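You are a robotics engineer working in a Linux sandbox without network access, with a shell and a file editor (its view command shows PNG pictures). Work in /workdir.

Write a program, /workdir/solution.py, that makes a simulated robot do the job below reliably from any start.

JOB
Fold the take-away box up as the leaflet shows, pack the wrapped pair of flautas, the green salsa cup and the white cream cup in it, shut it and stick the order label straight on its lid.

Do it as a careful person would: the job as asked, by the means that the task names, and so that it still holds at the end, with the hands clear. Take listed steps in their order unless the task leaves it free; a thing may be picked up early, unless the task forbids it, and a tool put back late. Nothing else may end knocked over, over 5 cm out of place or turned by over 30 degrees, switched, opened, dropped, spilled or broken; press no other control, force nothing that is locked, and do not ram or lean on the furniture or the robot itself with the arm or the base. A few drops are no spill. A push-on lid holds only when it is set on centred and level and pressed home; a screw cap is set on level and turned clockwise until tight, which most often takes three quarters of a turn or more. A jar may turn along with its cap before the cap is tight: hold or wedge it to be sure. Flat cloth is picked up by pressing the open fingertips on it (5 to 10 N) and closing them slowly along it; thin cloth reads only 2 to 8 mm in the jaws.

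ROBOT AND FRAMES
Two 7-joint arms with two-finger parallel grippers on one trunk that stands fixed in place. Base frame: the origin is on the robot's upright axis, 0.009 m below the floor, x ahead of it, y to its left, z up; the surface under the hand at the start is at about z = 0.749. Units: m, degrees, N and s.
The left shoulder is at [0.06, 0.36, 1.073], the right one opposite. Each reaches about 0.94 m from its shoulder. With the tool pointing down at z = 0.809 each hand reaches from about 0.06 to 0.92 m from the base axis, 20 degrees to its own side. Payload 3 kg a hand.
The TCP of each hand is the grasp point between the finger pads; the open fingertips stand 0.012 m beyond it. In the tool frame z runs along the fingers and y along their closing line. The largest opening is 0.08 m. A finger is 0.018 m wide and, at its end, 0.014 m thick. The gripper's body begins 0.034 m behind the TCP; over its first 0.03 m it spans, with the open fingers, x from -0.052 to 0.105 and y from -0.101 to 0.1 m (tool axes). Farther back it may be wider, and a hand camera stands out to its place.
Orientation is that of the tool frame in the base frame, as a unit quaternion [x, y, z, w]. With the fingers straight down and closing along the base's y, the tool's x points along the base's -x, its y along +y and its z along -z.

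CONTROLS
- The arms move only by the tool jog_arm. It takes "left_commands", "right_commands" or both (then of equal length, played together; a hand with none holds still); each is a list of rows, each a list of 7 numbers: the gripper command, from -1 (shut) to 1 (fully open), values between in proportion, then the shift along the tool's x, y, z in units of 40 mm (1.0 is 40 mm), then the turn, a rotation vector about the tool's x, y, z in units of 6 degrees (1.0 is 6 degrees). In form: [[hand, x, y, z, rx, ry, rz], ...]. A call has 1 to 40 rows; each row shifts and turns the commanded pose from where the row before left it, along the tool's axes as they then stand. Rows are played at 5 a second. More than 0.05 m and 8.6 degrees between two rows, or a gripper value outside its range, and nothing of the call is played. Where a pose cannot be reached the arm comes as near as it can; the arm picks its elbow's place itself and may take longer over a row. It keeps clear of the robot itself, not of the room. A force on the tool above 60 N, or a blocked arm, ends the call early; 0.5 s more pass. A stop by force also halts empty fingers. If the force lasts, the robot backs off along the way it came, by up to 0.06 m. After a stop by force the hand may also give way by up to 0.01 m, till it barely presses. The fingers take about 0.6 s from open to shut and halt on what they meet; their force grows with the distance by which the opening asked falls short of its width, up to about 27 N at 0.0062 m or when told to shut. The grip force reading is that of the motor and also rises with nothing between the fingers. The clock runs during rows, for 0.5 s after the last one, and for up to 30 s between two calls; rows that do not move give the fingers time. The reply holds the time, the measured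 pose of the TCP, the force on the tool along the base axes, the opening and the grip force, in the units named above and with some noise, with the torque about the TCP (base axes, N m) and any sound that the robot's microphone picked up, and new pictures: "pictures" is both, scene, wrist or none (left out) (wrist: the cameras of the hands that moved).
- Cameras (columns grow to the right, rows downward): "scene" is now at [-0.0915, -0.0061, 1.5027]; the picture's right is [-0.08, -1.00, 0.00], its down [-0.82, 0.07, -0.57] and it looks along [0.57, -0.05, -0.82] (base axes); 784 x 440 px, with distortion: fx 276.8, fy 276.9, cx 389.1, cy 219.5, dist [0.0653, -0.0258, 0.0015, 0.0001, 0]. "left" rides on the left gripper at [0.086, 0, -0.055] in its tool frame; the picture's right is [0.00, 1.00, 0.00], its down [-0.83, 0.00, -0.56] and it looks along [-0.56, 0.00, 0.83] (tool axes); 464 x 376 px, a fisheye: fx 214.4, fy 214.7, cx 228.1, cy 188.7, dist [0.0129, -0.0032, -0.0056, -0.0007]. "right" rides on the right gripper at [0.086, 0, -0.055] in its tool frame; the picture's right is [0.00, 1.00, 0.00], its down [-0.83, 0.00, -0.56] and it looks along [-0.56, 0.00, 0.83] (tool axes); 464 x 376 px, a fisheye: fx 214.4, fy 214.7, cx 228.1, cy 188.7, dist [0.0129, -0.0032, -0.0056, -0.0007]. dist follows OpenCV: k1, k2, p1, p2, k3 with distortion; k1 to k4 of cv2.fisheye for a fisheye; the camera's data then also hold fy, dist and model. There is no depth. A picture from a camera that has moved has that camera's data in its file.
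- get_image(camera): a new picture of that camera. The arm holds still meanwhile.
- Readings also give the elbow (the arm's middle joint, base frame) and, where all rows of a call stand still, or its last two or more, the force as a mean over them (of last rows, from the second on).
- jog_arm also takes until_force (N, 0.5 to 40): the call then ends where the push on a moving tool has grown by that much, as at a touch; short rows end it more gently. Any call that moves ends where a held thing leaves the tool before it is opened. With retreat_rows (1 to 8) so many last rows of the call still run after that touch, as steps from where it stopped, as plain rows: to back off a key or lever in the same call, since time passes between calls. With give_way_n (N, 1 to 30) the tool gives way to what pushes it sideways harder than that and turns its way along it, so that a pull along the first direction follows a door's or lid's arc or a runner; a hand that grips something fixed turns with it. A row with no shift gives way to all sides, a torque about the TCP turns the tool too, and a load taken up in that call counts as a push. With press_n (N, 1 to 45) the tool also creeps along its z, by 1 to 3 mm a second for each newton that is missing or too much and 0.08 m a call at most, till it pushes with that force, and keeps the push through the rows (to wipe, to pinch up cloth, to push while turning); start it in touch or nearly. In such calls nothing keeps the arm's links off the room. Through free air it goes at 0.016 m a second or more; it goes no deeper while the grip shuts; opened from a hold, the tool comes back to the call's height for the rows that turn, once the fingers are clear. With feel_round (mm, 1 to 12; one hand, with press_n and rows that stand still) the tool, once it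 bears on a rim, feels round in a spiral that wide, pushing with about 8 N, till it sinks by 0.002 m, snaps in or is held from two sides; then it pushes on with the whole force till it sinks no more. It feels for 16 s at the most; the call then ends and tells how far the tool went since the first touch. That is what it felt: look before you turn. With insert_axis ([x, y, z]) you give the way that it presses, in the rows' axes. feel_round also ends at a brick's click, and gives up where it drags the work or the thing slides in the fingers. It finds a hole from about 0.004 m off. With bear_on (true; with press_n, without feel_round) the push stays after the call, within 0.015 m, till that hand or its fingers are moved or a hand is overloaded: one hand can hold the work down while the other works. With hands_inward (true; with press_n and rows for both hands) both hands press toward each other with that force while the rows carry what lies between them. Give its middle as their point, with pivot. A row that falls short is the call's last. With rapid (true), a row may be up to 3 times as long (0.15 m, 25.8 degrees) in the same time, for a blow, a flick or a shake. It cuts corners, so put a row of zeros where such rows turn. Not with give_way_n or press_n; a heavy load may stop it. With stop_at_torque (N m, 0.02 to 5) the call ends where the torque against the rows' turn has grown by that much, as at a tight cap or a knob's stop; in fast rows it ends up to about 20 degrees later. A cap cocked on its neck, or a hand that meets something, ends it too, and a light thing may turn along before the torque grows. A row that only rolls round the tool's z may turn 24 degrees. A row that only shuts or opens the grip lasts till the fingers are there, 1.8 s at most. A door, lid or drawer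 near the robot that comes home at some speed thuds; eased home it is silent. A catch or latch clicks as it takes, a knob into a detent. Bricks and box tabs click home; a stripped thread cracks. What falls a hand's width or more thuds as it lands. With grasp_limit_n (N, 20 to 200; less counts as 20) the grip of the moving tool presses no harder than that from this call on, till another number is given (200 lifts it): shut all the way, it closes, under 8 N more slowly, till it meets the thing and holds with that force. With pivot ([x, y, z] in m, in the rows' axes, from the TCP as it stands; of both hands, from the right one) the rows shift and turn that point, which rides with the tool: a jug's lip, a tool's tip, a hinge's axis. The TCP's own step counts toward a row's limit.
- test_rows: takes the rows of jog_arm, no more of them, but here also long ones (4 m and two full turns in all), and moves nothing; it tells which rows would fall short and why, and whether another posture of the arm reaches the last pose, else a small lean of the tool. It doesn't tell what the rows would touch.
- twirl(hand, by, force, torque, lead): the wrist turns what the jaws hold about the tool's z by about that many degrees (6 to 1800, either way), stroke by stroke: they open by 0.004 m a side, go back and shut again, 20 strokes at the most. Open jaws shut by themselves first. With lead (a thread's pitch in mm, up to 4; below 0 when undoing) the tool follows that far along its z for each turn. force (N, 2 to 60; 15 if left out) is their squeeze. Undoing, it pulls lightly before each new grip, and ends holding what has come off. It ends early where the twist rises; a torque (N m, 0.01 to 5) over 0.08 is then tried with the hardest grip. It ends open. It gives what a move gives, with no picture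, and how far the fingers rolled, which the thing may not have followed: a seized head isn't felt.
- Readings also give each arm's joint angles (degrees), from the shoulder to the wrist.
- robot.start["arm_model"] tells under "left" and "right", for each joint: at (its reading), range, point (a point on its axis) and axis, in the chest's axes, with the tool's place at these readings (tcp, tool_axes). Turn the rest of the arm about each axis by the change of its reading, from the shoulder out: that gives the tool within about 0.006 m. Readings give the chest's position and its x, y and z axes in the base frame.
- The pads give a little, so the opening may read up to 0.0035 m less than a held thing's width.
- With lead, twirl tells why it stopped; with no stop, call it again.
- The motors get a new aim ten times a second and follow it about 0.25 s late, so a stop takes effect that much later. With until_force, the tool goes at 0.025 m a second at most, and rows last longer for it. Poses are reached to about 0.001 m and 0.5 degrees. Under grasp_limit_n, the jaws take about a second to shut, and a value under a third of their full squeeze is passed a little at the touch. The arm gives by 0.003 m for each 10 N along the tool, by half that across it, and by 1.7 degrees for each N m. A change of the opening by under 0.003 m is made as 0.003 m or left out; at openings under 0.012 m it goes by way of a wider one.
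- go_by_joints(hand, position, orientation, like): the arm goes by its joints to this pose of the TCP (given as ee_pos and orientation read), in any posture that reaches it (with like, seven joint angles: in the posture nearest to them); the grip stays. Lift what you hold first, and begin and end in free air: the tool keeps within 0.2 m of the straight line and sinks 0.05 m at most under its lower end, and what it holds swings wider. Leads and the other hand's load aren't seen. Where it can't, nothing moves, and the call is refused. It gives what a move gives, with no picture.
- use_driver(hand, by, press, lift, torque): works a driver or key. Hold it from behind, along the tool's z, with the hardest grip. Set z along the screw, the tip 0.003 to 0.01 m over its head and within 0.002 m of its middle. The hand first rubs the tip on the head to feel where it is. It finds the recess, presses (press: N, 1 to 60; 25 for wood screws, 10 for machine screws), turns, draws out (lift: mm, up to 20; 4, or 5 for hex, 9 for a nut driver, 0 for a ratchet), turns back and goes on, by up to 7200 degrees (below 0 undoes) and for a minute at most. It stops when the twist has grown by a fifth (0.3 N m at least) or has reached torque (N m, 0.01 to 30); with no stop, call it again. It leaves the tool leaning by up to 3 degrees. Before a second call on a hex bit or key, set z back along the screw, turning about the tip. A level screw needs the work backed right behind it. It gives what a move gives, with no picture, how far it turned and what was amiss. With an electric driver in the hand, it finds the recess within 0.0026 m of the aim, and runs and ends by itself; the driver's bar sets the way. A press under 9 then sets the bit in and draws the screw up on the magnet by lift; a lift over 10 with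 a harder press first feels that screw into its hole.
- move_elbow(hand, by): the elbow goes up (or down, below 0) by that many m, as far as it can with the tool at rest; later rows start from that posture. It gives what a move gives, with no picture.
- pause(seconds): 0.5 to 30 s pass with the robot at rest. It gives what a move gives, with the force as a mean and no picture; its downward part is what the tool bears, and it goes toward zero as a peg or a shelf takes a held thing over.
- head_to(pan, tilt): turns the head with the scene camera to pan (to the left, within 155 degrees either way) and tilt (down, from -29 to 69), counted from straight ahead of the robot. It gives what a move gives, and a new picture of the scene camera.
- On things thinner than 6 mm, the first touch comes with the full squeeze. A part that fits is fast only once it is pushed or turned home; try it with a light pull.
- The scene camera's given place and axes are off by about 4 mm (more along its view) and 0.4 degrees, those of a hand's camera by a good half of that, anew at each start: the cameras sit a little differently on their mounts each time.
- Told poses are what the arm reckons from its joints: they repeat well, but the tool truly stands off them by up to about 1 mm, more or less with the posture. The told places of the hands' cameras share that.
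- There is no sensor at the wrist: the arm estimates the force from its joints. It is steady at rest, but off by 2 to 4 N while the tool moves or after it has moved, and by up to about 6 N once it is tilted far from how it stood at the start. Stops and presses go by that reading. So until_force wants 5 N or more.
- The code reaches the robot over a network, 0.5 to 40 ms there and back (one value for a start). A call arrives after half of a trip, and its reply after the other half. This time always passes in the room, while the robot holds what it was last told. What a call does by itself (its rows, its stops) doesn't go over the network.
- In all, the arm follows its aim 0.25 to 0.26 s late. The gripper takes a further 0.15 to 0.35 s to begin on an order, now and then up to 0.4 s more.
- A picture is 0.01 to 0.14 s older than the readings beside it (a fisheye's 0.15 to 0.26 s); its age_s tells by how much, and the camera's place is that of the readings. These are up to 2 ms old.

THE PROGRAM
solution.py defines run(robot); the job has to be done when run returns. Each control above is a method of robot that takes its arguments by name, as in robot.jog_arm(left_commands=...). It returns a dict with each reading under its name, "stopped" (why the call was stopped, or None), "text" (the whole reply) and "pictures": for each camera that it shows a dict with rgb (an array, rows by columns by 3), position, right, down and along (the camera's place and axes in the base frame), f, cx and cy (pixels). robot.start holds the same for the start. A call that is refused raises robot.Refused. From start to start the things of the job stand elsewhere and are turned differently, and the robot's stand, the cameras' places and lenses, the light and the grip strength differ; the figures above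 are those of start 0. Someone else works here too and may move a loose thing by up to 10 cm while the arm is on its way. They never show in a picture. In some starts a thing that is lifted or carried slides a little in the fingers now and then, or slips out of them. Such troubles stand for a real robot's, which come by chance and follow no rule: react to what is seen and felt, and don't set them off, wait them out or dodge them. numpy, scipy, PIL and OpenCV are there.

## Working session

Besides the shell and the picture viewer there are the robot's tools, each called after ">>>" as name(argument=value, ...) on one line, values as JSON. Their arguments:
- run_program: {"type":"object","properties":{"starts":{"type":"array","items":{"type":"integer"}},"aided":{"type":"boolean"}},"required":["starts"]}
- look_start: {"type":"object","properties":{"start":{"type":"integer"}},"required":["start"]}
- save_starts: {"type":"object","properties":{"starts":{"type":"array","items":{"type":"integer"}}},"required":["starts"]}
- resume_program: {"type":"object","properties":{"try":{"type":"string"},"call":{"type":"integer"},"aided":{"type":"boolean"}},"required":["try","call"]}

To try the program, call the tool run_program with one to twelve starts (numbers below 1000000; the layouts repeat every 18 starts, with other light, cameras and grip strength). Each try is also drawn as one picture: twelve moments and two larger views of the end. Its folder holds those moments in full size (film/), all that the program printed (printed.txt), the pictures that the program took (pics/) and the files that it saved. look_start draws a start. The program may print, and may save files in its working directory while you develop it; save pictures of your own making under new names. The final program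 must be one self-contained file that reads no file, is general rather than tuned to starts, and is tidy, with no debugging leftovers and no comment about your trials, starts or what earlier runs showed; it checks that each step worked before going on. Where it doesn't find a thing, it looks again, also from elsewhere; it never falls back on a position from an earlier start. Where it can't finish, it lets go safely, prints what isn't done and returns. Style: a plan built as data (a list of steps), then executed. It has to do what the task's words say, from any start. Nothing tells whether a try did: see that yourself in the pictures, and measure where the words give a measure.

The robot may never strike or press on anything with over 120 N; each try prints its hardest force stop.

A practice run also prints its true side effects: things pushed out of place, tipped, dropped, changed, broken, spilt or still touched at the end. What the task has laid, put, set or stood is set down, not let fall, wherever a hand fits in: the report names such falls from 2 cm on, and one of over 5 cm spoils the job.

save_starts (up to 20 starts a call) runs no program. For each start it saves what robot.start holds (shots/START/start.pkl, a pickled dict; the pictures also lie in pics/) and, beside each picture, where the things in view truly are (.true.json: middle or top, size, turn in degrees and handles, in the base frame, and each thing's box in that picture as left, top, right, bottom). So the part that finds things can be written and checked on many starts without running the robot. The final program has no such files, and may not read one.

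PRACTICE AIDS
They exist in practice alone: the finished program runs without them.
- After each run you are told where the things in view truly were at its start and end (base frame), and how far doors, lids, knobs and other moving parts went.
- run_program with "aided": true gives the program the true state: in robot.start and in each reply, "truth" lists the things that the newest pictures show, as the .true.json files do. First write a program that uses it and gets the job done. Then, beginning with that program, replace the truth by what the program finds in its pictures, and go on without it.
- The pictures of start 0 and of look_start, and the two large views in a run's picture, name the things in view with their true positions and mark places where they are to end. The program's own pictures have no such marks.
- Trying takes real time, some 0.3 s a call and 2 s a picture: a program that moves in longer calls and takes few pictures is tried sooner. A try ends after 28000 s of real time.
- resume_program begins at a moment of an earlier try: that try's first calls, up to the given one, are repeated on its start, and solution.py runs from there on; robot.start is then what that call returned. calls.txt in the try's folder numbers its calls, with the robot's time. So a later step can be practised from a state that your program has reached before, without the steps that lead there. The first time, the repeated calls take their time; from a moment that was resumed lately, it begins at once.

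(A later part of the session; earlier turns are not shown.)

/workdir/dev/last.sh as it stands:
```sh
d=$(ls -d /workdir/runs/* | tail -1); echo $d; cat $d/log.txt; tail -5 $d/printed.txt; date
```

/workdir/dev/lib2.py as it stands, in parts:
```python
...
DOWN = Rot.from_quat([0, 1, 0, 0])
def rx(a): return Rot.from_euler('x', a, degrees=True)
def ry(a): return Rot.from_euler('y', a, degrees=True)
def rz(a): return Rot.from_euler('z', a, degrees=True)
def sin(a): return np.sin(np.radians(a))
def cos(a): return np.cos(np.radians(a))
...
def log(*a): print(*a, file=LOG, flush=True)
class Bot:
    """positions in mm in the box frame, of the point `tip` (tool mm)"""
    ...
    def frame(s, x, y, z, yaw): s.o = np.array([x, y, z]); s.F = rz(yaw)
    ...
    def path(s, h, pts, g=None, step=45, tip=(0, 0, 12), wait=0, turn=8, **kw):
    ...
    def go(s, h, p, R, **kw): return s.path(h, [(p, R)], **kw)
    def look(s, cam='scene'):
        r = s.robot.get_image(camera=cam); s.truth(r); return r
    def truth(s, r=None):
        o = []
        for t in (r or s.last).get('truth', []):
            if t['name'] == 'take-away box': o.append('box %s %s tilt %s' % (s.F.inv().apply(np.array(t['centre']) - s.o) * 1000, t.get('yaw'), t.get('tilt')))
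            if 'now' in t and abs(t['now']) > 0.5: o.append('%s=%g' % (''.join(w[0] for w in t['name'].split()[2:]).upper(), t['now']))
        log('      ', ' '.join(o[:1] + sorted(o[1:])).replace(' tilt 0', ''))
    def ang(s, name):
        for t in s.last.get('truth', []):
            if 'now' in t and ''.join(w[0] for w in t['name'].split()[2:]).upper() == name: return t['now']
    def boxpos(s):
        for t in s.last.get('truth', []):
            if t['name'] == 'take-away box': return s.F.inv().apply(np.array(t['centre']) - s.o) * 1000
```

```bash
/workdir/dev/last.sh
```

```text
/workdir/runs/008_start14
       box [0. 0. 1.] -96.0
t1.5 R [-140. -150.  150.] -> [-140.5 -149.9  150. ] e0.2 FL [-1.1 -0.8  0.1] FR [-1.6 -0.8 -1.2] 
t3.6 L [20. 25. 30.] -> [20.2 25.  30.5] e0.3 FL [2.8 0.  1.6] FR [-0.8 -2.6 -0.6] 
t5.6 L [20. 25. -4.] -> [20.7 24.9  7.3] e0.2 FL [-5.3  3.5 32.3] FR [-0.5 -2.5 -0.9] 
t7.3 R [-140.   25.   10.] -> [-141.1   25.3   10.5] e0.1 FL [-5.6  2.9 33.3] FR [-1.5  0.8  1.6] 
t8.6 R [-129.   25.   -1.] -> [-130.    25.2    0.1] e0.0 FL [-5.1  3.6 32.5] FR [-1.6 -0.9  3.2] 
       box [0. 0. 1.] -97.0
t9.9 R [-120.   25.   -1.] -> [-123.4   25.4   -0. ] e0.2 FL [-3.1  2.9 31.7] FR [-9.1 -1.7  4.7] 
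       box [1.  0.1 1. ] -96.0
t11.5 R [-120.    25.     4.6] -> [-120.5   25.1    4.9] e0.1 FL [-1.6  2.7 31. ] FR [-1.8 -1.1 -0.2] 
       box [ 2.1 -0.8  1. ] -96.0 FW=1.1
t13.0 R [-119.5   25.     9.7] -> [-120.1   24.8   10.5] e0.2 FL [-1.6  2.8 31.1] FR [-0.2 -0.3  0.1] 
       box [ 2.1 -0.8  1. ] -96.0 FW=1.1
t15.1 R [-117.2   25.    19.6] -> [-118.    25.1   20. ] e0.1 FL [-1.4  2.7 31. ] FR [0.5 1.2 0.7] 
       box [ 2.1 -0.8  1. ] -96.0 FW=1.1
t17.2 R [-113.2   25.    29. ] -> [-113.6   25.2   29.6] e0.3 FL [-1.5  2.8 31.1] FR [ 1.2 -0.6 -0.4] 
       box [ 2.1 -0.8  1. ] -96.0 FW=1.1
t18.7 R [-117.4   25.    32.7] -> [-117.9   24.8   33.5] e0.2 FL [-1.4  2.8 31. ] FR [ 1.3 -1.2  0.2] 
       box [ 2.1 -0.8  1. ] -96.0 FW=1.1
t21.9 R [-128.7   25.    -7.2] -> [-124.4   25.     8.8] e0.7 FL [-0.8  2.9 30.4] FR [12.6 -5.7 44.3] 
   RESYNC [105.2, 44.1, -45.6, 138.9, -19.1, -0.8, 96.7]
       box [ 2.1 -0.8  1. ] -96.0 FW=1.1
t22.9 R [-111.6   25.    -2.5] -> [-124.    25.6    9.1] e0.1 FL [-0.3  1.5  7.9] FR [0.9 1.4 1.3] stops so far: 1, the hardest at 73 N | stopped in row 3 (right hand): the force on the tool passed its limit at 73 N (the readings are from after the stop); the commanded pose is now the me
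       box [ 2.1 -0.8  1. ] -96.0 FW=1.1
t25.2 R [-95.2  25.   38.5] -> [-95.1  24.2  38.3] e0.2 FL [2.8 1.  5. ] FR [ 1.6 -1.8 -0.6] stops so far: 1, the hardest at 73 N
       box [ 3.1 -0.7  1. ] -96.0
t27.6 R [-109.2   25.    16.7] -> [-108.6   24.9   15.7] e0.2 FL [2.8 0.9 5. ] FR [ 1.1 -0.8  0.7] stops so far: 1, the hardest at 73 N
       box [ 3.1 -0.7  1. ] -96.0
t29.1 L [40. 70. -2.] -> [40.6 70.   7.5] e0.4 FL [-6.   1.3 29.6] FR [ 0.8 -1.2  1.2] stops so far: 1, the hardest at 73 N
t31.6 R [-80.5 -60.   47.8] -> [-80.6 -60.5  47.7] e0.2 FL [-5.6  1.  29. ] FR [ 0.1 -1.3  0.6] stops so far: 1, the hardest at 73 N
       box [ 3.1 -0.7  1. ] -96.0
t33.9 R [-105.8  -60.    24.8] -> [-105.7  -60.1   24.8] e0.2 FL [-5.4  0.9 28.8] FR [-0.5 -0.5 -0.6] stops so far: 1, the hardest at 73 N
       box [ 3.1 -0.7  1. ] -96.0
t36.2 R [-63.5 -60.   51.5] -> [-63.2 -60.5  51.2] e0.2 FL [-5.3  0.9 28.8] FR [ 0.9 -0.9  0.9] stops so far: 1, the hardest at 73 N
       box [ 3.1 -0.7  1. ] -97.0
t38.6 R [-101.1  -60.    32.1] -> [-101.1  -60.2   31.6] e0.2 FL [-5.   0.7 28.7] FR [1.9 0.9 0.1] stops so far: 1, the hardest at 73 N
       box [ 3.1 -0.7  1. ] -97.0
t40.9 R [-46.3 -60.   49.2] -> [-46.6 -60.5  48.7] e0.2 FL [-5.4  1.  28.9] FR [1.1 0.1 0.6] stops so far: 1, the hardest at 73 N
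       box [ 3.1 -0.7  1. ] -97.0
t43.2 R [-95.2 -60.   38.5] -> [-95.3 -60.5  38.3] e0.2 FL [-6.3  1.2 29.6] FR [ 0.5 -0.5 -0.1] stops so far: 1, the hardest at 73 N
       box [ 3.1 -0.7  1. ] -97.0
t45.5 R [-30.9 -60.   41.1] -> [-31.1 -60.6  40.7] e0.1 FL [-6.4  1.3 29.7] FR [-1.   0.3  0.3] stops so far: 1, the hardest at 73 N
       box [ 3.1 -0.7  1. ] -97.0
t47.8 L [40. 70. -2.] -> [40.8 70.1  7. ] e0.4 FL [-5.4  2.4 27.6] FR [0.2 0.7 0.5] stops so far: 1, the hardest at 73 N
t50.2 R [-80.5 -60.   47.8] -> [-80.5 -60.8  47.8] e0.4 FL [-5.   2.  27.2] FR [ 1.8 -0.3 -0.5] stops so far: 1, the hardest at 73 N
       box [  2.8 -15.8   1. ] -96.0
t52.5 R [-19.2 -60.   28.2] -> [-18.7 -60.9  28.1] e0.3 FL [-4.9  2.  27.2] FR [-0.2  0.6 -0.3] stops so far: 1, the hardest at 73 N
       box [  2.8 -15.8   1. ] -96.0
t56.0 L [40. 70. -2.] -> [40.3 70.5  7.5] e0.2 FL [-6.   1.9 32.6] FR [-0.8 -0.3  0.6] stops so far: 1, the hardest at 73 N
t58.3 R [-80.5 -60.   47.8] -> [-80.2 -60.8  47.3] e0.3 FL [-4.5  1.3 32. ] FR [ 0.  -1.9 -0.6] stops so far: 1, the hardest at 73 N
       box [  4.2 -28.7   1. ] -96.0
       box [  4.3 -29.7   1. ] -96.0
       box [  4.3 -29.7   1. ] -96.0
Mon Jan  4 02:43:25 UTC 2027
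```

```bash
cd /workdir && cat dev/lib2.py > solution.py; cat >> solution.py <<'EOF'
def run(robot):
    b = Bot(robot); b.frame(0.506, -0.002, 0.740, -6.4)
    b.go('right', [-200, -200, 150], DOWN, g=-1)
    b.go('left', [0, 0, 30], DOWN, g=1)
    b.go('left', [0, 0, -1], DOWN, step=5)
    b.go('left', [-100, 0, -1], rz(6.4) * DOWN, step=10); b.truth()
    b.go('left', [-100, 0, 30], rz(6.4) * DOWN, step=10, pictures='wrist'); b.truth()
    c = b.o + b.F.apply(b.boxpos() / 1000); b.frame(c[0], c[1], 0.740, 0)
    RL = rz(-30) * rx(-35) * rz(90) * DOWN
    V = -40
    b.go('left', [20, 60, 30], RL, g=-1)
    b.go('left', [20, 60, 0], RL, step=5)
    T = (-9, 0, 12); R = ry(-35) * DOWN
    b.path('right', [([-140, V, 30], R), ([-140, V, 10], R)], tip=T)
    b.path('right', [([-135, V, -8], R), ([-120, V, -8], R)], tip=T, step=3, until_force=8, pictures='wrist'); b.truth()
    if b.last['stopped']: return
    def arc(a, r, d=0): return [-61.5 - r * cos(a) - d * sin(a), V, 1.5 + r * sin(a) - d * cos(a)]
    for a in (5, 10, 20, 30):
        b.go('right', arc(a, 56 - a * 0.2, 9 - a * 0.1), R, tip=T, wait=3, step=4); b.truth()
    if b.ang('FW') < 10: return
    a0 = 30
    for a in (10, 50, 15, 70, 25, 90, 35, 110, 50, 130, 70, 150, 70):
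        b.path('right', [(arc(x, 50, 2), ry(-35 + max(0, x - 90) * 0.4) * DOWN) for x in np.linspace(a0, a, 7)[1:]], tip=T, wait=3); b.truth(); a0 = a
        if b.last['stopped']: return
    b.last = robot.pause(seconds=10); b.truth()
    b.look()
EOF
```

```text
(no output)
```

>>> run_program(starts=[14], aided=true)

```text
start 14: the program ran to its end; ended at 27 s after 13 calls; force stops 0; side effects: order box is still touched; order box front is still touched; picture: runs/009_start14/film.png
truly, at the start (base frame, m): take-away box middle [0.506, -0.002, 0.741], turned -96.0 degrees; wrapped pair of flautas middle [0.502, 0.328, 0.76], turned -78.0 degrees; take-away box inside top [0.509, -0.003, 0.743], turned -96.0 degrees; green salsa cup middle [0.4, 0.346, 0.76], turned -78.0 degrees; white cream cup middle [0.415, 0.272, 0.76], turned -78.0 degrees; order label middle [0.583, -0.401, 0.815], turned -75.0 degrees; take-away box right wall top middle [0.487, -0.166, 0.741], turned to 0.0 degrees (shut 90.0, open 0.0); take-away box right outer wall middle [0.491, -0.131, 0.741], turned to 0.0 degrees (shut 90.0, open 0.0); take-away box right inner wall middle [0.483, -0.2, 0.741], turned to 0.0 degrees (shut 90.0, open 0.0); take-away box left inner wall middle [0.528, 0.196, 0.741], turned to 0.0 degrees (shut 90.0, open 0.0); pink prep board middle [0.447, 0.317, 0.743], turned -78.0 degrees; take-away box right back ear middle [0.583, -0.134, 0.741], turned to 0.0 degrees (shut 90.0, open 0.0); take-away box left wall top middle [0.524, 0.162, 0.741], turned to 0.0 degrees (shut 90.0, open 0.0); take-away box left outer wall middle [0.52, 0.127, 0.741], turned to 0.0 degrees (shut 90.0, open 0.0); take-away box right front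 ear middle [0.401, -0.113, 0.741], turned to -0.0 degrees (shut 90.0, open 0.0); take-away box left front ear middle [0.428, 0.13, 0.741], turned to -0.0 degrees (shut 90.0, open 0.0)
truly, at the end (base frame, m): take-away box middle [0.451, 0.0, 0.741], turned -97.0 degrees; wrapped pair of flautas middle [0.502, 0.331, 0.76], turned -79.0 degrees; take-away box inside top [0.455, -0.001, 0.743], turned -97.0 degrees; green salsa cup middle [0.4, 0.35, 0.76], turned -79.0 degrees; white cream cup middle [0.414, 0.276, 0.76], turned -79.0 degrees; order label middle [0.583, -0.401, 0.815], turned -75.0 degrees; take-away box left outer wall middle [0.467, 0.128, 0.741], turned to 0.0 degrees (shut 90.0, open 0.0); take-away box front wall middle [0.359, 0.011, 0.741], turned to -0.0 degrees (shut 90.0, open 0.0); take-away box right front ear middle [0.344, -0.11, 0.741], turned to 0.1 degrees (shut 90.0, open 0.0); take-away box left wall top middle [0.472, 0.163, 0.741], turned to -0.0 degrees (shut 90.0, open 0.0); take-away box left back ear middle [0.557, 0.109, 0.741], turned to 0.1 degrees (shut 90.0, open 0.0); take-away box back wall middle [0.543, -0.012, 0.741], turned to 0.0 degrees (shut 90.0, open 0.0); take-away box left front ear middle [0.375, 0.133, 0.741], turned to 0.1 degrees (shut 90.0, open 0.0); take-away box left inner wall middle [0.476, 0.197, 0.741], turned to -0.0 degrees (shut 90.0, open 0.0); take-away box right outer wall middle [0.434, -0.129, 0.741], turned to 0.2 degrees (shut 90.0, open 0.0); take-away box right wall top middle [0.43, -0.164, 0.741], turned to -0.0 degrees (shut 90.0, open 0.0)
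truly, parts that move: take-away box right wall top turns from 90 (shut) to 0 (open) degrees: 0 at the start, 0 to 0 on the way, -0 at the end; take-away box right outer wall turns from 90 (shut) to 0 (open) degrees: 0 at the start, 0 to 0.5 on the way, 0.2 at the end; take-away box right inner wall turns from 90 (shut) to 0 (open) degrees: 0 at the start, 0 to 0 on the way, 0 at the end; take-away box left inner wall turns from 90 (shut) to 0 (open) degrees: 0 at the start, 0 to 0 on the way, -0 at the end; take-away box right back ear turns from 90 (shut) to 0 (open) degrees: 0 at the start, 0 to 0 on the way, 0 at the end; take-away box left wall top turns from 90 (shut) to 0 (open) degrees: 0 at the start, 0 to 0 on the way, -0 at the end; take-away box left outer wall turns from 90 (shut) to 0 (open) degrees: 0 at the start, -1 to 0.1 on the way, 0 at the end; take-away box right front ear turns from 90 (shut) to 0 (open) degrees: -0 at the start, -0 to 0.1 on the way, 0.1 at the end
```

```bash
/workdir/dev/last.sh
```

```text
/workdir/runs/009_start14
t2.8 R [-200. -200.  150.] -> [-199.7 -200.5  149.9] e0.3 FL [ 0.1 -0.5  0.3] FR [-1.  -1.1  0.4] 
t4.9 L [ 0.  0. 30.] -> [ 0.5 -0.4 29.6] e0.2 FL [-0.5  0.   1.1] FR [-0.5 -0.9  0.1] 
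t6.8 L [ 0.  0. -1.] -> [ 0.9 -0.3  3. ] e0.2 FL [-3.9  2.9  8.6] FR [-0.5 -0.8  0.2] 
t9.3 L [-100.    0.   -1.] -> [-98.1  -0.6   2.9] e0.3 FL [2.6 0.1 5.8] FR [-0.4 -0.6  0.5] 
       box [-70.3  -9.9   1. ] -101.0
t10.7 L [-100.    0.   30.] -> [-100.    -0.4   30.1] e0.1 FL [-0.6 -0.2 -0.1] FR [-0.3 -0.5  0.3] 
       box [-70.3  -9.9   1. ] -101.0
t13.1 L [20. 60. 30.] -> [20.5 59.5 30.2] e0.3 FL [ 2.6 -0.2  1.2] FR [-0.5 -1.1  0.9] 
t15.1 L [20. 60.  0.] -> [20.9 60.7  7.5] e0.3 FL [ 0.2  4.  22. ] FR [-0.7 -1.   1. ] 
t17.0 R [-140.  -40.   10.] -> [-140.7  -39.5   10.6] e0.2 FL [ 0.1  2.8 22.8] FR [ 0.7 -0.8  1.7] 
t20.1 R [-120.  -40.   -8.] -> [-126.6  -39.8    8.9] e0.2 FL [ 0.7  3.5 22.2] FR [-3.  -2.2  1.7] 
   RESYNC [-55.6, -46.8, 134.2, 158.8, 12.1, -16.1, 77.7]
       box [ 1. -0.  1.] -101.0
t22.0 R [-117.   -40.    -2.2] -> [-123.3  -40.     8.1] e0.3 FL [ 4.8  3.8 19.6] FR [-19.9  -7.5  33.6] 
   RESYNC [-56.7, -46.9, 134.5, 158.5, 11.7, -16.5, 77.3]
       box [ 3. -0.  1.] -101.0
t23.7 R [-116.1  -40.     3. ] -> [-120.1  -39.9    7.3] e0.3 FL [ 6.8  4.9 22.2] FR [-28.4  -9.4  49.7] 
       box [6. 1. 2.] -101.0 FW=-1.7 LOW=-1
t25.4 R [-112.8  -40.    12.7] -> [-112.4  -41.3    8.6] e0.3 FL [12.1  7.7 17.2] FR [-20.3  -9.5  21.4] 
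       box [12.  3.  1.] -99.0
t27.2 R [-107.8  -40.    21.3] -> [-102.8  -41.2   11.9] e0.2 FL [12.9  8.2 17.7] FR [-7.7 -4.6  2.9] 
       box [16.  4.  1.] -97.0
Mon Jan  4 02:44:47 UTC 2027
```

```bash
cd /workdir && cat dev/lib2.py > solution.py; cat >> solution.py <<'EOF'
def run(robot):
    b = Bot(robot); b.frame(0.506, -0.002, 0.740, -6.4)
    RL = rz(-30) * rx(-35) * rz(90) * DOWN
    V = 25
    b.go('right', [-140, -150, 150], DOWN, g=-1)
    b.go('left', [20, V, 30], RL, g=-1)
    b.go('left', [20, V, -4], RL, step=5)
    b.path('right', [([-140, V, 30], DOWN), ([-140, V, 10], DOWN)])
    T = (-9, 0, 12)
    b.go('right', [-129, V, -1], DOWN, tip=T, step=3, pictures='wrist')
    b.go('right', [-119, V, -1.0], DOWN, tip=T, step=3); b.truth()
    def arc(a, r, d=0): return [-61.5 - r * cos(a) - d * sin(a), V, 1.5 + r * sin(a) - d * cos(a)]
    for a, r in ((4, 56.5), (8, 56), (12, 55.5), (18, 55.5), (26, 55.5), (35, 55.5), (45, 55.5)):
        b.go('right', arc(a, r, 2), DOWN, tip=T, step=2); b.truth()
        if b.ang('FW') < a - 8: return
    R = ry(-20) * DOWN
    b.go('right', arc(50, 52, 2), R, tip=T, step=2); b.truth()
    a0 = 50
    for k, a in enumerate((20, 70, 30, 90, 40, 110, 50, 130, 70, 150, 70)):
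        if k == 1:
            b.path('left', [([20, V, 40], RL), ([40, 70, 30], RL), ([40, 70, 10], RL), ([40, 70, -2], RL)]); V = -50
        b.path('right', [(arc(x, 50, 2), ry(-20 + max(0, x - 90) * 0.3) * DOWN) for x in np.linspace(a0, a, 7)], tip=T, wait=2); b.truth(); a0 = a
        if b.last['stopped']: return
    b.last = robot.pause(seconds=10); b.truth()
    b.look()
EOF
```

```text
(no output)
```

>>> run_program(starts=[14], aided=true)

```text
start 14: the program ran to its end; ended at 13 s after 9 calls; force stops 0; side effects: order box is still touched; picture: runs/010_start14/film.png
truly, at the start (base frame, m): take-away box middle [0.506, -0.002, 0.741], turned -96.0 degrees; wrapped pair of flautas middle [0.502, 0.328, 0.76], turned -78.0 degrees; take-away box inside top [0.509, -0.003, 0.743], turned -96.0 degrees; green salsa cup middle [0.4, 0.346, 0.76], turned -78.0 degrees; white cream cup middle [0.415, 0.272, 0.76], turned -78.0 degrees; order label middle [0.583, -0.401, 0.815], turned -75.0 degrees; take-away box right wall top middle [0.487, -0.166, 0.741], turned to 0.0 degrees (shut 90.0, open 0.0); take-away box right outer wall middle [0.491, -0.131, 0.741], turned to 0.0 degrees (shut 90.0, open 0.0); take-away box right inner wall middle [0.483, -0.2, 0.741], turned to 0.0 degrees (shut 90.0, open 0.0); take-away box left inner wall middle [0.528, 0.196, 0.741], turned to 0.0 degrees (shut 90.0, open 0.0); pink prep board middle [0.447, 0.317, 0.743], turned -78.0 degrees; take-away box right back ear middle [0.583, -0.134, 0.741], turned to 0.0 degrees (shut 90.0, open 0.0); take-away box left wall top middle [0.524, 0.162, 0.741], turned to 0.0 degrees (shut 90.0, open 0.0); take-away box left outer wall middle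 [0.52, 0.127, 0.741], turned to 0.0 degrees (shut 90.0, open 0.0); take-away box right front ear middle [0.401, -0.113, 0.741], turned to -0.0 degrees (shut 90.0, open 0.0); take-away box left front ear middle [0.428, 0.13, 0.741], turned to -0.0 degrees (shut 90.0, open 0.0)
truly, at the end (base frame, m): take-away box middle [0.509, -0.003, 0.741], turned -96.0 degrees; wrapped pair of flautas middle [0.502, 0.328, 0.76], turned -78.0 degrees; take-away box inside top [0.513, -0.003, 0.743], turned -96.0 degrees; green salsa cup middle [0.4, 0.346, 0.76], turned -78.0 degrees; white cream cup middle [0.415, 0.272, 0.76], turned -78.0 degrees; order label middle [0.583, -0.401, 0.815], turned -75.0 degrees; take-away box front wall middle [0.417, 0.008, 0.742], turned to 0.8 degrees (shut 90.0, open 0.0); take-away box back wall middle [0.602, -0.013, 0.741], turned to 0.0 degrees (shut 90.0, open 0.0); take-away box left outer wall middle [0.524, 0.127, 0.741], turned to 0.0 degrees (shut 90.0, open 0.0); take-away box left front ear middle [0.432, 0.129, 0.742], turned to 0.0 degrees (shut 90.0, open 0.0); take-away box left back ear middle [0.614, 0.109, 0.741], turned to 0.0 degrees (shut 90.0, open 0.0); take-away box left wall top middle [0.528, 0.161, 0.741], turned to -0.0 degrees (shut 90.0, open 0.0); take-away box right front ear middle [0.404, -0.114, 0.742], turned to 0.0 degrees (shut 90.0, open 0.0); take-away box right outer wall middle [0.494, -0.132, 0.741], turned to 0.0 degrees (shut 90.0, open 0.0); take-away box lid middle [0.692, -0.023, 0.741], turned to 0.1 degrees (shut 90.0, open 0.0); take-away box right back ear middle [0.586, -0.135, 0.741], turned to 0.0 degrees (shut 90.0, open 0.0)
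truly, parts that move: take-away box right wall top turns from 90 (shut) to 0 (open) degrees: 0 at the start, 0 to 0 on the way, 0 at the end; take-away box right outer wall turns from 90 (shut) to 0 (open) degrees: 0 at the start, 0 to 0 on the way, 0 at the end; take-away box right inner wall turns from 90 (shut) to 0 (open) degrees: 0 at the start, 0 to 0 on the way, 0 at the end; take-away box left inner wall turns from 90 (shut) to 0 (open) degrees: 0 at the start, 0 to 0 on the way, 0 at the end; take-away box right back ear turns from 90 (shut) to 0 (open) degrees: 0 at the start, 0 to 0 on the way, 0 at the end; take-away box left wall top turns from 90 (shut) to 0 (open) degrees: 0 at the start, 0 to 0 on the way, -0 at the end; take-away box left outer wall turns from 90 (shut) to 0 (open) degrees: 0 at the start, 0 to 0 on the way, 0 at the end; take-away box right front ear turns from 90 (shut) to 0 (open) degrees: -0 at the start, -0 to -0 on the way, 0 at the end
```

```bash
/workdir/dev/last.sh
```

```text
/workdir/runs/010_start14
t1.5 R [-140. -150.  150.] -> [-140.5 -149.9  150. ] e0.2 FL [-1.1 -0.8  0.1] FR [-1.6 -0.8 -1.2] 
t3.6 L [20. 25. 30.] -> [20.2 25.  30.5] e0.3 FL [2.8 0.  1.6] FR [-0.8 -2.6 -0.6] 
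t5.6 L [20. 25. -4.] -> [20.7 24.9  7.3] e0.2 FL [-5.3  3.5 32.3] FR [-0.5 -2.5 -0.9] 
t7.4 R [-140.   25.   10.] -> [-140.6   25.3   10.4] e0.1 FL [-5.   3.4 32.2] FR [-1.4  0.6  1.7] 
t8.8 R [-129.   25.   -1.] -> [-129.6   24.8   -0.2] e0.1 FL [-4.8  3.2 32.3] FR [-1.8 -1.6  4.3] 
t10.1 R [-119.   25.   -1.] -> [-123.2   25.3    0.1] e0.4 FL [-2.2  2.9 31.2] FR [-10.9  -2.2   4.6] 
       box [1.  0.1 1. ] -97.0
t11.2 R [-118.    25.     3.4] -> [-122.1   24.9    2. ] e0.4 FL [-0.7  2.9 30.4] FR [-8.4 -1.9 -0.3] 
       box [ 2.1 -0.8  1. ] -96.0 FW=1.9
t12.1 R [-117.2   25.     7.3] -> [-121.8   25.     5.9] e0.5 FL [-0.1  2.4 30. ] FR [-8.4 -0.6 -0.8] 
       box [ 2.1 -0.8  1. ] -96.0 FW=4.5
t13.1 R [-116.2   25.    11.1] -> [-117.    24.6   11.2] e0.0 FL [ 0.6  2.2 30. ] FR [-0.6 -0.7  0.9] 
       box [ 3.1 -0.7  1. ] -96.0 FW=0.8
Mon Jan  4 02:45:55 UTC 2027
```

```bash
cd /workdir && cat dev/lib2.py > solution.py; cat >> solution.py <<'EOF'
def G(w): return w / 40 - 1
def run(robot):
    b = Bot(robot); b.frame(0.506, -0.002, 0.740, -6.4)
    RL = rz(-30) * rx(-35) * rz(90) * DOWN
    V = -50
    b.go('left', [40, 200, 100], RL, g=-1)
    R0 = rz(90) * DOWN; R = ry(-1) * R0
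    b.go('right', [-87.5, V, 30], R, g=1, pictures='wrist')
    b.go('right', [-87.5, V, -8], R, step=4, wait=1); b.truth()
    b.go('right', [-87.5, V, -8], R, g=G(70), wait=5); b.truth(); log(b.last['right_gripper_width'], b.last['right_grasp_force'], b.last['right_moment'])
    T = (0, -49, 12)
    for a, w in ((3, 70), (7, 70), (12, 70), (18, 66), (24, 66)):
        b.go('right', [-38.5, V, -7], ry(a) * R0, tip=T, g=G(w), wait=1, turn=2); b.truth(); log(b.last['right_gripper_width'], b.last['right_grasp_force'], b.last['right_moment'])
    b.go('right', [-38.5, V, 5], ry(a) * R0, tip=T, g=1, wait=4); b.truth()
    b.go('right', [-38.5-20, V, 60], ry(a) * R0, tip=T, pictures='wrist'); b.truth()
    if b.ang('FW') < 5: return
    T = (-9, 0, 12)
    def arc(a, r, d=0): return [-61.5 - r * cos(a) - d * sin(a), V, 1.5 + r * sin(a) - d * cos(a)]
    b.go('right', [-140, V, 60], ry(-20) * DOWN, tip=T, g=-1, pictures='wrist')
    b.path('left', [([40, 70, 30], RL), ([40, 70, 10], RL), ([40, 70, -2], RL)]); b.truth()
EOF
```

```text
(no output)
```

>>> run_program(starts=[14], aided=true)

```text
start 14: the program ran to its end; ended at 19 s after 11 calls; force stops 0; side effects: none; picture: runs/011_start14/film.png
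truly, at the start (base frame, m): take-away box middle [0.506, -0.002, 0.741], turned -96.0 degrees; wrapped pair of flautas middle [0.502, 0.328, 0.76], turned -78.0 degrees; take-away box inside top [0.509, -0.003, 0.743], turned -96.0 degrees; green salsa cup middle [0.4, 0.346, 0.76], turned -78.0 degrees; white cream cup middle [0.415, 0.272, 0.76], turned -78.0 degrees; order label middle [0.583, -0.401, 0.815], turned -75.0 degrees; take-away box right wall top middle [0.487, -0.166, 0.741], turned to 0.0 degrees (shut 90.0, open 0.0); take-away box right outer wall middle [0.491, -0.131, 0.741], turned to 0.0 degrees (shut 90.0, open 0.0); take-away box right inner wall middle [0.483, -0.2, 0.741], turned to 0.0 degrees (shut 90.0, open 0.0); take-away box left inner wall middle [0.528, 0.196, 0.741], turned to 0.0 degrees (shut 90.0, open 0.0); pink prep board middle [0.447, 0.317, 0.743], turned -78.0 degrees; take-away box right back ear middle [0.583, -0.134, 0.741], turned to 0.0 degrees (shut 90.0, open 0.0); take-away box left wall top middle [0.524, 0.162, 0.741], turned to 0.0 degrees (shut 90.0, open 0.0); take-away box left outer wall middle [0.52, 0.127, 0.741], turned to 0.0 degrees (shut 90.0, open 0.0); take-away box right front ear middle [0.401, -0.113, 0.741], turned to -0.0 degrees (shut 90.0, open 0.0); take-away box left front ear middle [0.428, 0.13, 0.741], turned to -0.0 degrees (shut 90.0, open 0.0)
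truly, at the end (base frame, m): take-away box middle [0.513, -0.002, 0.741], turned -96.0 degrees; wrapped pair of flautas middle [0.502, 0.328, 0.76], turned -78.0 degrees; take-away box inside top [0.517, -0.003, 0.743], turned -96.0 degrees; green salsa cup middle [0.4, 0.346, 0.76], turned -78.0 degrees; white cream cup middle [0.415, 0.272, 0.76], turned -78.0 degrees; order label middle [0.583, -0.401, 0.815], turned -75.0 degrees; take-away box front wall middle [0.42, 0.008, 0.742], turned to 0.9 degrees (shut 90.0, open 0.0); take-away box left inner wall middle [0.535, 0.196, 0.741], turned to 0.0 degrees (shut 90.0, open 0.0); take-away box right front ear middle [0.408, -0.114, 0.742], turned to 0.0 degrees (shut 90.0, open 0.0); take-away box left wall top middle [0.531, 0.162, 0.741], turned to 0.0 degrees (shut 90.0, open 0.0); take-away box left outer wall middle [0.527, 0.127, 0.741], turned to 0.0 degrees (shut 90.0, open 0.0); take-away box left back ear middle [0.617, 0.109, 0.741], turned to 0.0 degrees (shut 90.0, open 0.0); take-away box right outer wall middle [0.498, -0.131, 0.741], turned to 0.0 degrees (shut 90.0, open 0.0); take-away box right wall top middle [0.495, -0.166, 0.741], turned to -0.0 degrees (shut 90.0, open 0.0); take-away box left front ear middle [0.435, 0.13, 0.742], turned to 0.0 degrees (shut 90.0, open 0.0); pink prep board middle [0.447, 0.317, 0.743], turned -78.0 degrees
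truly, parts that move: take-away box right wall top turns from 90 (shut) to 0 (open) degrees: 0 at the start, 0 to 0 on the way, -0 at the end; take-away box right outer wall turns from 90 (shut) to 0 (open) degrees: 0 at the start, 0 to 0 on the way, 0 at the end; take-away box right inner wall turns from 90 (shut) to 0 (open) degrees: 0 at the start, 0 to 0 on the way, -0 at the end; take-away box left inner wall turns from 90 (shut) to 0 (open) degrees: 0 at the start, 0 to 0 on the way, 0 at the end; take-away box right back ear turns from 90 (shut) to 0 (open) degrees: 0 at the start, 0 to 0 on the way, 0 at the end; take-away box left wall top turns from 90 (shut) to 0 (open) degrees: 0 at the start, 0 to 0 on the way, 0 at the end; take-away box left outer wall turns from 90 (shut) to 0 (open) degrees: 0 at the start, 0 to 0.1 on the way, 0 at the end; take-away box right front ear turns from 90 (shut) to 0 (open) degrees: -0 at the start, -0 to -0 on the way, 0 at the end
```

```bash
/workdir/dev/last.sh
```

```text
/workdir/runs/011_start14
t2.1 L [ 40. 200. 100.] -> [ 40.3 199.3  99.8] e0.1 FL [ 2.9 -0.3  2.2] FR [-0.1 -1.2  0.5] 
t4.9 R [-87.5 -50.   30. ] -> [-88.2 -49.8  30.2] e0.3 FL [2.7 0.4 1.2] FR [-0.1 -0.9  1.3] 
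t7.6 R [-87.5 -50.   -8. ] -> [-86.6 -49.2   1.6] e0.6 FL [2.8 0.1 1.2] FR [-2.8 -5.1 22.8] 
       box [0. 0. 1.] -97.0
t9.7 R [-87.5 -50.   -8. ] -> [-86.  -48.7   1.6] e0.7 FL [2.8 0.  1.2] FR [-2.3 -3.7 23.4] 
       box [2.  0.2 1. ] -97.0
0.0717 10.1 [-0.04, 0.08, 0.08]
t11.0 R [-38.5 -50.   -7. ] -> [-37.3 -48.8   2.4] e1.4 FL [2.8 0.1 1.2] FR [-2.7 -2.3 18.2] 
       box [1.9 1.2 1. ] -97.0 FW=3.9
0.0715 9.5 [-0.23, -0.73, -0.08]
t12.2 R [-38.5 -50.   -7. ] -> [-36.9 -49.    1.9] e1.7 FL [2.8 0.  1.2] FR [-2.7 -2.8 18.5] 
       box [1.9 1.2 1. ] -97.0 FW=8.4
0.0713 8.7 [-0.25, -0.62, 0.13]
t13.5 R [-38.5 -50.   -7. ] -> [-37.  -48.9   1.3] e2.0 FL [2.9 0.1 1.4] FR [-2.1 -2.1 16.4] 
       box [1.9 1.2 1. ] -97.0 FW=14.3
0.0711 6.6 [-0.29, -0.79, -0.03]
t15.0 R [-38.5 -50.   -7. ] -> [-37.3 -48.9   0.8] e1.3 FL [2.9 0.3 1. ] FR [-1.8  0.2 16.3] 
       box [3.9 1.4 1. ] -96.0 FW=0.9
0.0656 0.0 [-0.42, -0.67, 0.02]
t16.3 R [-38.5 -50.   -7. ] -> [-37.  -48.9   0.3] e1.1 FL [2.8 0.2 1. ] FR [-3.7 -0.5 16.1] 
       box [3.9 1.4 1. ] -96.0 FW=0.9
0.0651 0.0 [-0.41, -0.51, 0.01]
t17.9 R [-38.5 -50.    5. ] -> [-39.6 -49.9   5.1] e0.2 FL [3.2 0.  0.3] FR [-1.7 -0.7  1.4] 
       box [7.  0.8 1. ] -96.0 FW=0.9
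t18.8 R [-58.5 -50.   60. ] -> [-59.2 -50.2  60.4] e0.3 FL [3.3 0.5 0.9] FR [-1.7 -0.1  0.3] 
       box [7.  0.8 1. ] -96.0 FW=0.9
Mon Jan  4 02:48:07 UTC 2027
```

```bash
cd /workdir && cat dev/lib2.py > solution.py; cat >> solution.py <<'EOF'
def G(w): return w / 40 - 1
def run(robot):
    b = Bot(robot); b.frame(0.506, -0.002, 0.740, -6.4)
    V = 80
    T = (-9, 0, 12); RL = rx(-8) * ry(-22) * DOWN
    b.go('left', [-140, V, 30], RL, g=-1, tip=T)
    R0 = rz(90) * DOWN; R = ry(-1.5) * R0; W = -70
    b.go('right', [-87.5, W, 30], R, g=1, pictures='wrist')
    b.go('right', [-87.5, W, -9], R, step=4, wait=1)
    b.go('right', [-87.5, W, -9], R, g=G(70), wait=5); b.truth(); log(b.last['right_gripper_width'], b.last['right_grasp_force'], b.last['right_moment'])
    b.go('right', [-38.5, W, -9], ry(11) * R0, tip=(0, -49, 12), wait=1, turn=2); b.truth(); log(b.last['right_gripper_width'], b.last['right_grasp_force'], b.last['right_moment'])
    if b.ang('FW') < 9: return
    b.o = b.o + b.F.apply(b.boxpos() * [1, 1, 0] / 1000)
    b.path('left', [([-128, V, 8.3], RL), ([-121, V, 8.3], RL)], tip=T, step=6, wait=1); b.truth()
    def arc(a, r, d=0): return [-61.5 - r * cos(a) - d * sin(a), V, 1.5 + r * sin(a) - d * cos(a)]
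    RL = rx(-8) * ry(-35) * DOWN
    b.go('left', arc(18, 55, 8), RL, tip=T, step=2, turn=3, wait=2); b.truth()
    b.go('right', [-38.5, W, -9], ry(11) * R0, tip=(0, -49, 12), g=1, wait=4); b.truth()
    if b.ang('FW') < 9: return
    b.go('right', [-38.5, W, 40], ry(11) * R0, tip=(0, -49, 12)); b.truth()
    RR = rx(35) * rz(-90) * DOWN
    RR = rx(20) * rz(90) * DOWN
    b.path('right', [([45, -70, 40], RR), ([45, -70, 15], RR), ([45, -70, -2], RR)], step=10, pictures='wrist'); b.truth()
    b.o = b.o + b.F.apply(b.boxpos() * [1, 1, 0] / 1000)
    b.go('left', arc(30, 52, 5), RL, tip=T, step=4, wait=2); b.truth()
    a0 = 30
    for k, a in enumerate((15, 50, 20, 70, 25, 90, 30, 110, 40, 130, 50, 150, 60)):
        b.path('left', [(arc(x, 50, 2), rx(-8) * ry(-35 + max(0, x - 60) * 0.3) * DOWN) for x in np.linspace(a0, a, 7)], tip=T, wait=3); b.truth(); a0 = a
        if b.last['stopped']: return
    b.last = robot.pause(seconds=10); b.truth()
    b.look()
EOF
```

```text
(no output)
```

>>> run_program(starts=[14], aided=true)

```text
start 14: the program ran to its end; ended at 19 s after 8 calls; force stops 0; side effects: order box is still touched; picture: runs/012_start14/film.png
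truly, at the start (base frame, m): take-away box middle [0.506, -0.002, 0.741], turned -96.0 degrees; wrapped pair of flautas middle [0.502, 0.328, 0.76], turned -78.0 degrees; take-away box inside top [0.509, -0.003, 0.743], turned -96.0 degrees; green salsa cup middle [0.4, 0.346, 0.76], turned -78.0 degrees; white cream cup middle [0.415, 0.272, 0.76], turned -78.0 degrees; order label middle [0.583, -0.401, 0.815], turned -75.0 degrees; take-away box right wall top middle [0.487, -0.166, 0.741], turned to 0.0 degrees (shut 90.0, open 0.0); take-away box right outer wall middle [0.491, -0.131, 0.741], turned to 0.0 degrees (shut 90.0, open 0.0); take-away box right inner wall middle [0.483, -0.2, 0.741], turned to 0.0 degrees (shut 90.0, open 0.0); take-away box left inner wall middle [0.528, 0.196, 0.741], turned to 0.0 degrees (shut 90.0, open 0.0); pink prep board middle [0.447, 0.317, 0.743], turned -78.0 degrees; take-away box right back ear middle [0.583, -0.134, 0.741], turned to 0.0 degrees (shut 90.0, open 0.0); take-away box left wall top middle [0.524, 0.162, 0.741], turned to 0.0 degrees (shut 90.0, open 0.0); take-away box left outer wall middle [0.52, 0.127, 0.741], turned to 0.0 degrees (shut 90.0, open 0.0); take-away box right front ear middle [0.401, -0.113, 0.741], turned to -0.0 degrees (shut 90.0, open 0.0); take-away box left front ear middle [0.428, 0.13, 0.741], turned to -0.0 degrees (shut 90.0, open 0.0)
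truly, at the end (base frame, m): take-away box middle [0.513, -0.001, 0.741], turned -97.0 degrees; wrapped pair of flautas middle [0.502, 0.328, 0.76], turned -78.0 degrees; take-away box inside top [0.517, -0.001, 0.743], turned -97.0 degrees; green salsa cup middle [0.4, 0.346, 0.76], turned -78.0 degrees; white cream cup middle [0.415, 0.272, 0.76], turned -78.0 degrees; order label middle [0.583, -0.401, 0.815], turned -75.0 degrees; take-away box right front ear middle [0.408, -0.111, 0.741], turned to 0.0 degrees (shut 90.0, open 0.0); take-away box left front ear middle [0.437, 0.132, 0.741], turned to 0.0 degrees (shut 90.0, open 0.0); take-away box front wall middle [0.421, 0.01, 0.741], turned to 0.0 degrees (shut 90.0, open 0.0); take-away box right outer wall middle [0.498, -0.13, 0.741], turned to 0.0 degrees (shut 90.0, open 0.0); take-away box right wall top middle [0.494, -0.164, 0.741], turned to -0.0 degrees (shut 90.0, open 0.0); take-away box left outer wall middle [0.529, 0.128, 0.741], turned to 0.1 degrees (shut 90.0, open 0.0); take-away box right inner wall middle [0.49, -0.198, 0.741], turned to -0.0 degrees (shut 90.0, open 0.0); take-away box left wall top middle [0.533, 0.163, 0.741], turned to 0.0 degrees (shut 90.0, open 0.0); take-away box left inner wall middle [0.537, 0.197, 0.741], turned to 0.0 degrees (shut 90.0, open 0.0); take-away box right back ear middle [0.59, -0.133, 0.741], turned to 0.0 degrees (shut 90.0, open 0.0)
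truly, parts that move: take-away box right wall top turns from 90 (shut) to 0 (open) degrees: 0 at the start, 0 to 0 on the way, -0 at the end; take-away box right outer wall turns from 90 (shut) to 0 (open) degrees: 0 at the start, 0 to 0 on the way, 0 at the end; take-away box right inner wall turns from 90 (shut) to 0 (open) degrees: 0 at the start, 0 to 0 on the way, -0 at the end; take-away box left inner wall turns from 90 (shut) to 0 (open) degrees: 0 at the start, 0 to 0 on the way, 0 at the end; take-away box right back ear turns from 90 (shut) to 0 (open) degrees: 0 at the start, 0 to 0 on the way, 0 at the end; take-away box left wall top turns from 90 (shut) to 0 (open) degrees: 0 at the start, 0 to 0 on the way, 0 at the end; take-away box left outer wall turns from 90 (shut) to 0 (open) degrees: 0 at the start, 0 to 0.1 on the way, 0.1 at the end; take-away box right front ear turns from 90 (shut) to 0 (open) degrees: -0 at the start, -0 to -0 on the way, 0 at the end
```

```bash
/workdir/dev/last.sh
```

```text
/workdir/runs/012_start14
t3.4 L [-140.   80.   30.] -> [-139.6   79.2   29.8] e0.2 FL [-0.3  0.3  2.9] FR [-0.3 -2.1  1.1] 
t6.2 R [-87.5 -70.   30. ] -> [-88.1 -70.1  29.8] e0.3 FL [-0.6  0.9  2.5] FR [ 0.9 -0.2  0.3] 
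t8.9 R [-87.5 -70.   -9. ] -> [-87.4 -69.6   1.4] e0.3 FL [-0.2  1.3  2.6] FR [-5.5 -6.7 28.7] 
t11.0 R [-87.5 -70.   -9. ] -> [-87.2 -69.    1.6] e0.4 FL [-0.3  1.2  3. ] FR [-5.  -5.3 28.8] 
       box [0.9 1.1 1. ] -97.0
0.0717 9.8 [-0.31, 0.27, -0.05]
t13.1 R [-38.5 -70.   -9. ] -> [-37.8 -68.6   1.3] e2.1 FL [-0.1  1.2  3.4] FR [-7.3 -3.1 21.8] 
       box [1.9 1.2 1. ] -97.0 FW=12.6
0.0711 6.9 [-0.4, -0.97, -0.25]
t15.3 L [-121.    80.     8.3] -> [-121.6   79.9    8.8] e0.2 FL [-0.9  2.   2.5] FR [-8.4 -3.2 21.9] 
       box [0. 0. 1.] -97.0 FW=12.6
t17.2 L [-116.3   80.    10.9] -> [-119.4   79.5   10.2] e10.0 FL [-2.3  3.1 -0.9] FR [-5.4 -1.9 22.2] 
   RESYNC [67.6, 33.8, -22.2, 157.9, 0.6, -32.6, 46.3]
       box [1.  0.1 1. ] -97.0 FW=12.9
t18.9 R [-38.5 -70.   -9. ] -> [-37.9 -68.7   2. ] e2.1 FL [0.7 1.  1.6] FR [-8.6 -4.  24.9] 
       box [5.  0.6 1. ] -97.0
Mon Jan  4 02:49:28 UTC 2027
```

```bash
cd /workdir && cat dev/lib2.py > solution.py; cat >> solution.py <<'EOF'
def G(w): return w / 40 - 1
def run(robot):
    b = Bot(robot); b.frame(0.506, -0.002, 0.740, -6.4)
    b.o = b.o + b.F.apply([0.0019, 0.0012, 0]); b.g['right'] = G(70)
    V = 80
    T = (-9, 0, 12); RL = rx(-8) * ry(-22) * DOWN
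    R0 = rz(90) * DOWN; W = -70
    def arc(a, r, d=0): return [-61.5 - r * cos(a) - d * sin(a), V, 1.5 + r * sin(a) - d * cos(a)]
    b.go('left', [-117, V, 8.5], RL, tip=T, step=2, wait=1); b.truth()
    b.go('left', [-114, V, 12], RL, tip=T, step=2, wait=1); b.truth()
    b.go('left', [-112, V, 16], RL, tip=T, step=2, wait=1); b.truth()
    b.go('left', [-107, V, 24], RL, tip=T, step=2, wait=1); b.truth()
    if b.ang('FW') < 18: return
    for a in (40, 50, 60, 70):
        b.go('left', arc(a, 54, 4), RL, tip=T, step=4, wait=1); b.truth()
    b.go('left', arc(20, 54, 4), RL, tip=T, wait=3); b.truth()
    b.go('right', [-38.5, W, 80], ry(11) * R0, tip=(0, -49, 12)); b.truth()
    RR = rx(20) * rz(90) * DOWN
    b.path('right', [([45, -70, 80], RR), ([45, -70, 15], RR), ([45, -70, -2], RR)], step=20, pictures='wrist'); b.truth()
    b.o = b.o + b.F.apply(b.boxpos() * [1, 1, 0] / 1000)
    a0 = 20
    for k, a in enumerate((90, 30, 110, 40, 130, 50, 150, 60)):
        b.path('left', [(arc(x, 50, 2), rx(-8) * ry(-22) * DOWN) for x in np.linspace(a0, a, 7)], tip=T, wait=3); b.truth(); a0 = a
        if b.last['stopped']: return
    b.last = robot.pause(seconds=10); b.truth()
    b.look()
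EOF
sed -i 's/RR = rx(20) \* rz(90) \* DOWN/RR = rx(40) * rz(90) * DOWN/' solution.py; sed -i 's/RR = rx(40) \* rz(90)/RR = rx(35) * rz(-90)/' solution.py;  sed -i 's/RR = rx(35) \* rz(-90) \* DOWN/RR = rx(8) * DOWN/' solution.py; grep -n "RR =" solution.py
```

```text
93:    RR = rx(8) * DOWN
```

>>> resume_program(try="012_start14", call=6, aided=true)

```text
start 14: the program ran to its end; ended at 21 s after 4 calls; force stops 0; side effects: order box is still touched; order box front is still touched; picture: runs/013_start14/film.png
truly, at the start (base frame, m): take-away box middle [0.506, -0.002, 0.741], turned -96.0 degrees; wrapped pair of flautas middle [0.502, 0.328, 0.76], turned -78.0 degrees; take-away box inside top [0.509, -0.003, 0.743], turned -96.0 degrees; green salsa cup middle [0.4, 0.346, 0.76], turned -78.0 degrees; white cream cup middle [0.415, 0.272, 0.76], turned -78.0 degrees; order label middle [0.583, -0.401, 0.815], turned -75.0 degrees; take-away box right wall top middle [0.487, -0.166, 0.741], turned to 0.0 degrees (shut 90.0, open 0.0); take-away box right outer wall middle [0.491, -0.131, 0.741], turned to 0.0 degrees (shut 90.0, open 0.0); take-away box right inner wall middle [0.483, -0.2, 0.741], turned to 0.0 degrees (shut 90.0, open 0.0); take-away box left inner wall middle [0.528, 0.196, 0.741], turned to 0.0 degrees (shut 90.0, open 0.0); pink prep board middle [0.447, 0.317, 0.743], turned -78.0 degrees; take-away box right back ear middle [0.583, -0.134, 0.741], turned to 0.0 degrees (shut 90.0, open 0.0); take-away box left wall top middle [0.524, 0.162, 0.741], turned to 0.0 degrees (shut 90.0, open 0.0); take-away box left outer wall middle [0.52, 0.127, 0.741], turned to 0.0 degrees (shut 90.0, open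 0.0); take-away box right front ear middle [0.401, -0.113, 0.741], turned to -0.0 degrees (shut 90.0, open 0.0); take-away box left front ear middle [0.428, 0.13, 0.741], turned to -0.0 degrees (shut 90.0, open 0.0)
truly, at the end (base frame, m): take-away box middle [0.515, -0.005, 0.748], turned -99.0 degrees; wrapped pair of flautas middle [0.502, 0.328, 0.76], turned -78.0 degrees; take-away box inside top [0.519, -0.005, 0.75], turned -99.0 degrees; green salsa cup middle [0.4, 0.346, 0.76], turned -78.0 degrees; white cream cup middle [0.415, 0.272, 0.76], turned -78.0 degrees; order label middle [0.583, -0.401, 0.815], turned -75.0 degrees; take-away box right front ear middle [0.407, -0.111, 0.748], turned to 3.0 degrees (shut 90.0, open 0.0); take-away box left front ear middle [0.445, 0.13, 0.764], turned to 0.0 degrees (shut 90.0, open 0.0); take-away box front wall middle [0.425, 0.009, 0.756], turned to 13.6 degrees (shut 90.0, open 0.0); take-away box right outer wall middle [0.495, -0.133, 0.741], turned to 4.2 degrees (shut 90.0, open 0.0); take-away box right wall top middle [0.49, -0.167, 0.741], turned to -0.0 degrees (shut 90.0, open 0.0); take-away box left outer wall middle [0.536, 0.124, 0.758], turned to 0.0 degrees (shut 90.0, open 0.0); take-away box right inner wall middle [0.484, -0.201, 0.741], turned to -0.0 degrees (shut 90.0, open 0.0); take-away box left wall top middle [0.541, 0.158, 0.76], turned to -0.0 degrees (shut 90.0, open 0.0); take-away box left inner wall middle [0.547, 0.192, 0.763], turned to -0.0 degrees (shut 90.0, open 0.0); take-away box right back ear middle [0.587, -0.14, 0.741], turned to 3.9 degrees (shut 90.0, open 0.0)
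truly, parts that move: take-away box right wall top turns from 90 (shut) to 0 (open) degrees: 0 at the start, 0 to 0 on the way, -0 at the end; take-away box right outer wall turns from 90 (shut) to 0 (open) degrees: 0 at the start, 0 to 4.2 on the way, 4.2 at the end; take-away box right inner wall turns from 90 (shut) to 0 (open) degrees: 0 at the start, 0 to 0 on the way, -0 at the end; take-away box left inner wall turns from 90 (shut) to 0 (open) degrees: 0 at the start, 0 to 0 on the way, -0 at the end; take-away box right back ear turns from 90 (shut) to 0 (open) degrees: 0 at the start, 0 to 3.9 on the way, 3.9 at the end; take-away box left wall top turns from 90 (shut) to 0 (open) degrees: 0 at the start, 0 to 0 on the way, -0 at the end; take-away box left outer wall turns from 90 (shut) to 0 (open) degrees: 0 at the start, 0 to 0 on the way, 0 at the end; take-away box right front ear turns from 90 (shut) to 0 (open) degrees: -0 at the start, -0 to 3 on the way, 3 at the end
```

```bash
/workdir/dev/last.sh
```

```text
/workdir/runs/013_start14
t16.6 L [-117.    80.     8.5] -> [-118.2   80.8    8.5] e0.1 FL [-4.6  4.4  2.1] FR [-4.2 -1.1 20.1] 
       box [2.  0.2 1. ] -97.0 FW=12.6
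t17.9 L [-114.   80.   12.] -> [-115.4   81.1   10.3] e0.3 FL [-6.4  4.3 -2. ] FR [-1.2 -0.6 21.3] 
       box [ 4.1 -0.5  2. ] -97.0 FW=13
t19.2 L [-112.   80.   16.] -> [-113.8   81.    14.4] e0.3 FL [-7.   5.7 -2.2] FR [ 0.4 -2.1 22.4] 
       box [ 5.2 -1.4  4. ] -98.0 tilt 2 FW=13.3 RBE=1.5 RFE=0.6 ROW=1.6
t20.9 L [-107.   80.   24.] -> [-109.4   81.2   22.1] e0.3 FL [-6.7  4.5 -3.5] FR [ 1.  -2.5 26.8] 
       box [ 7.4 -3.2  8. ] -99.0 tilt 4 FW=13.6 RBE=3.9 RFE=3 ROW=4.1
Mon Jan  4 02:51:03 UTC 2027
```

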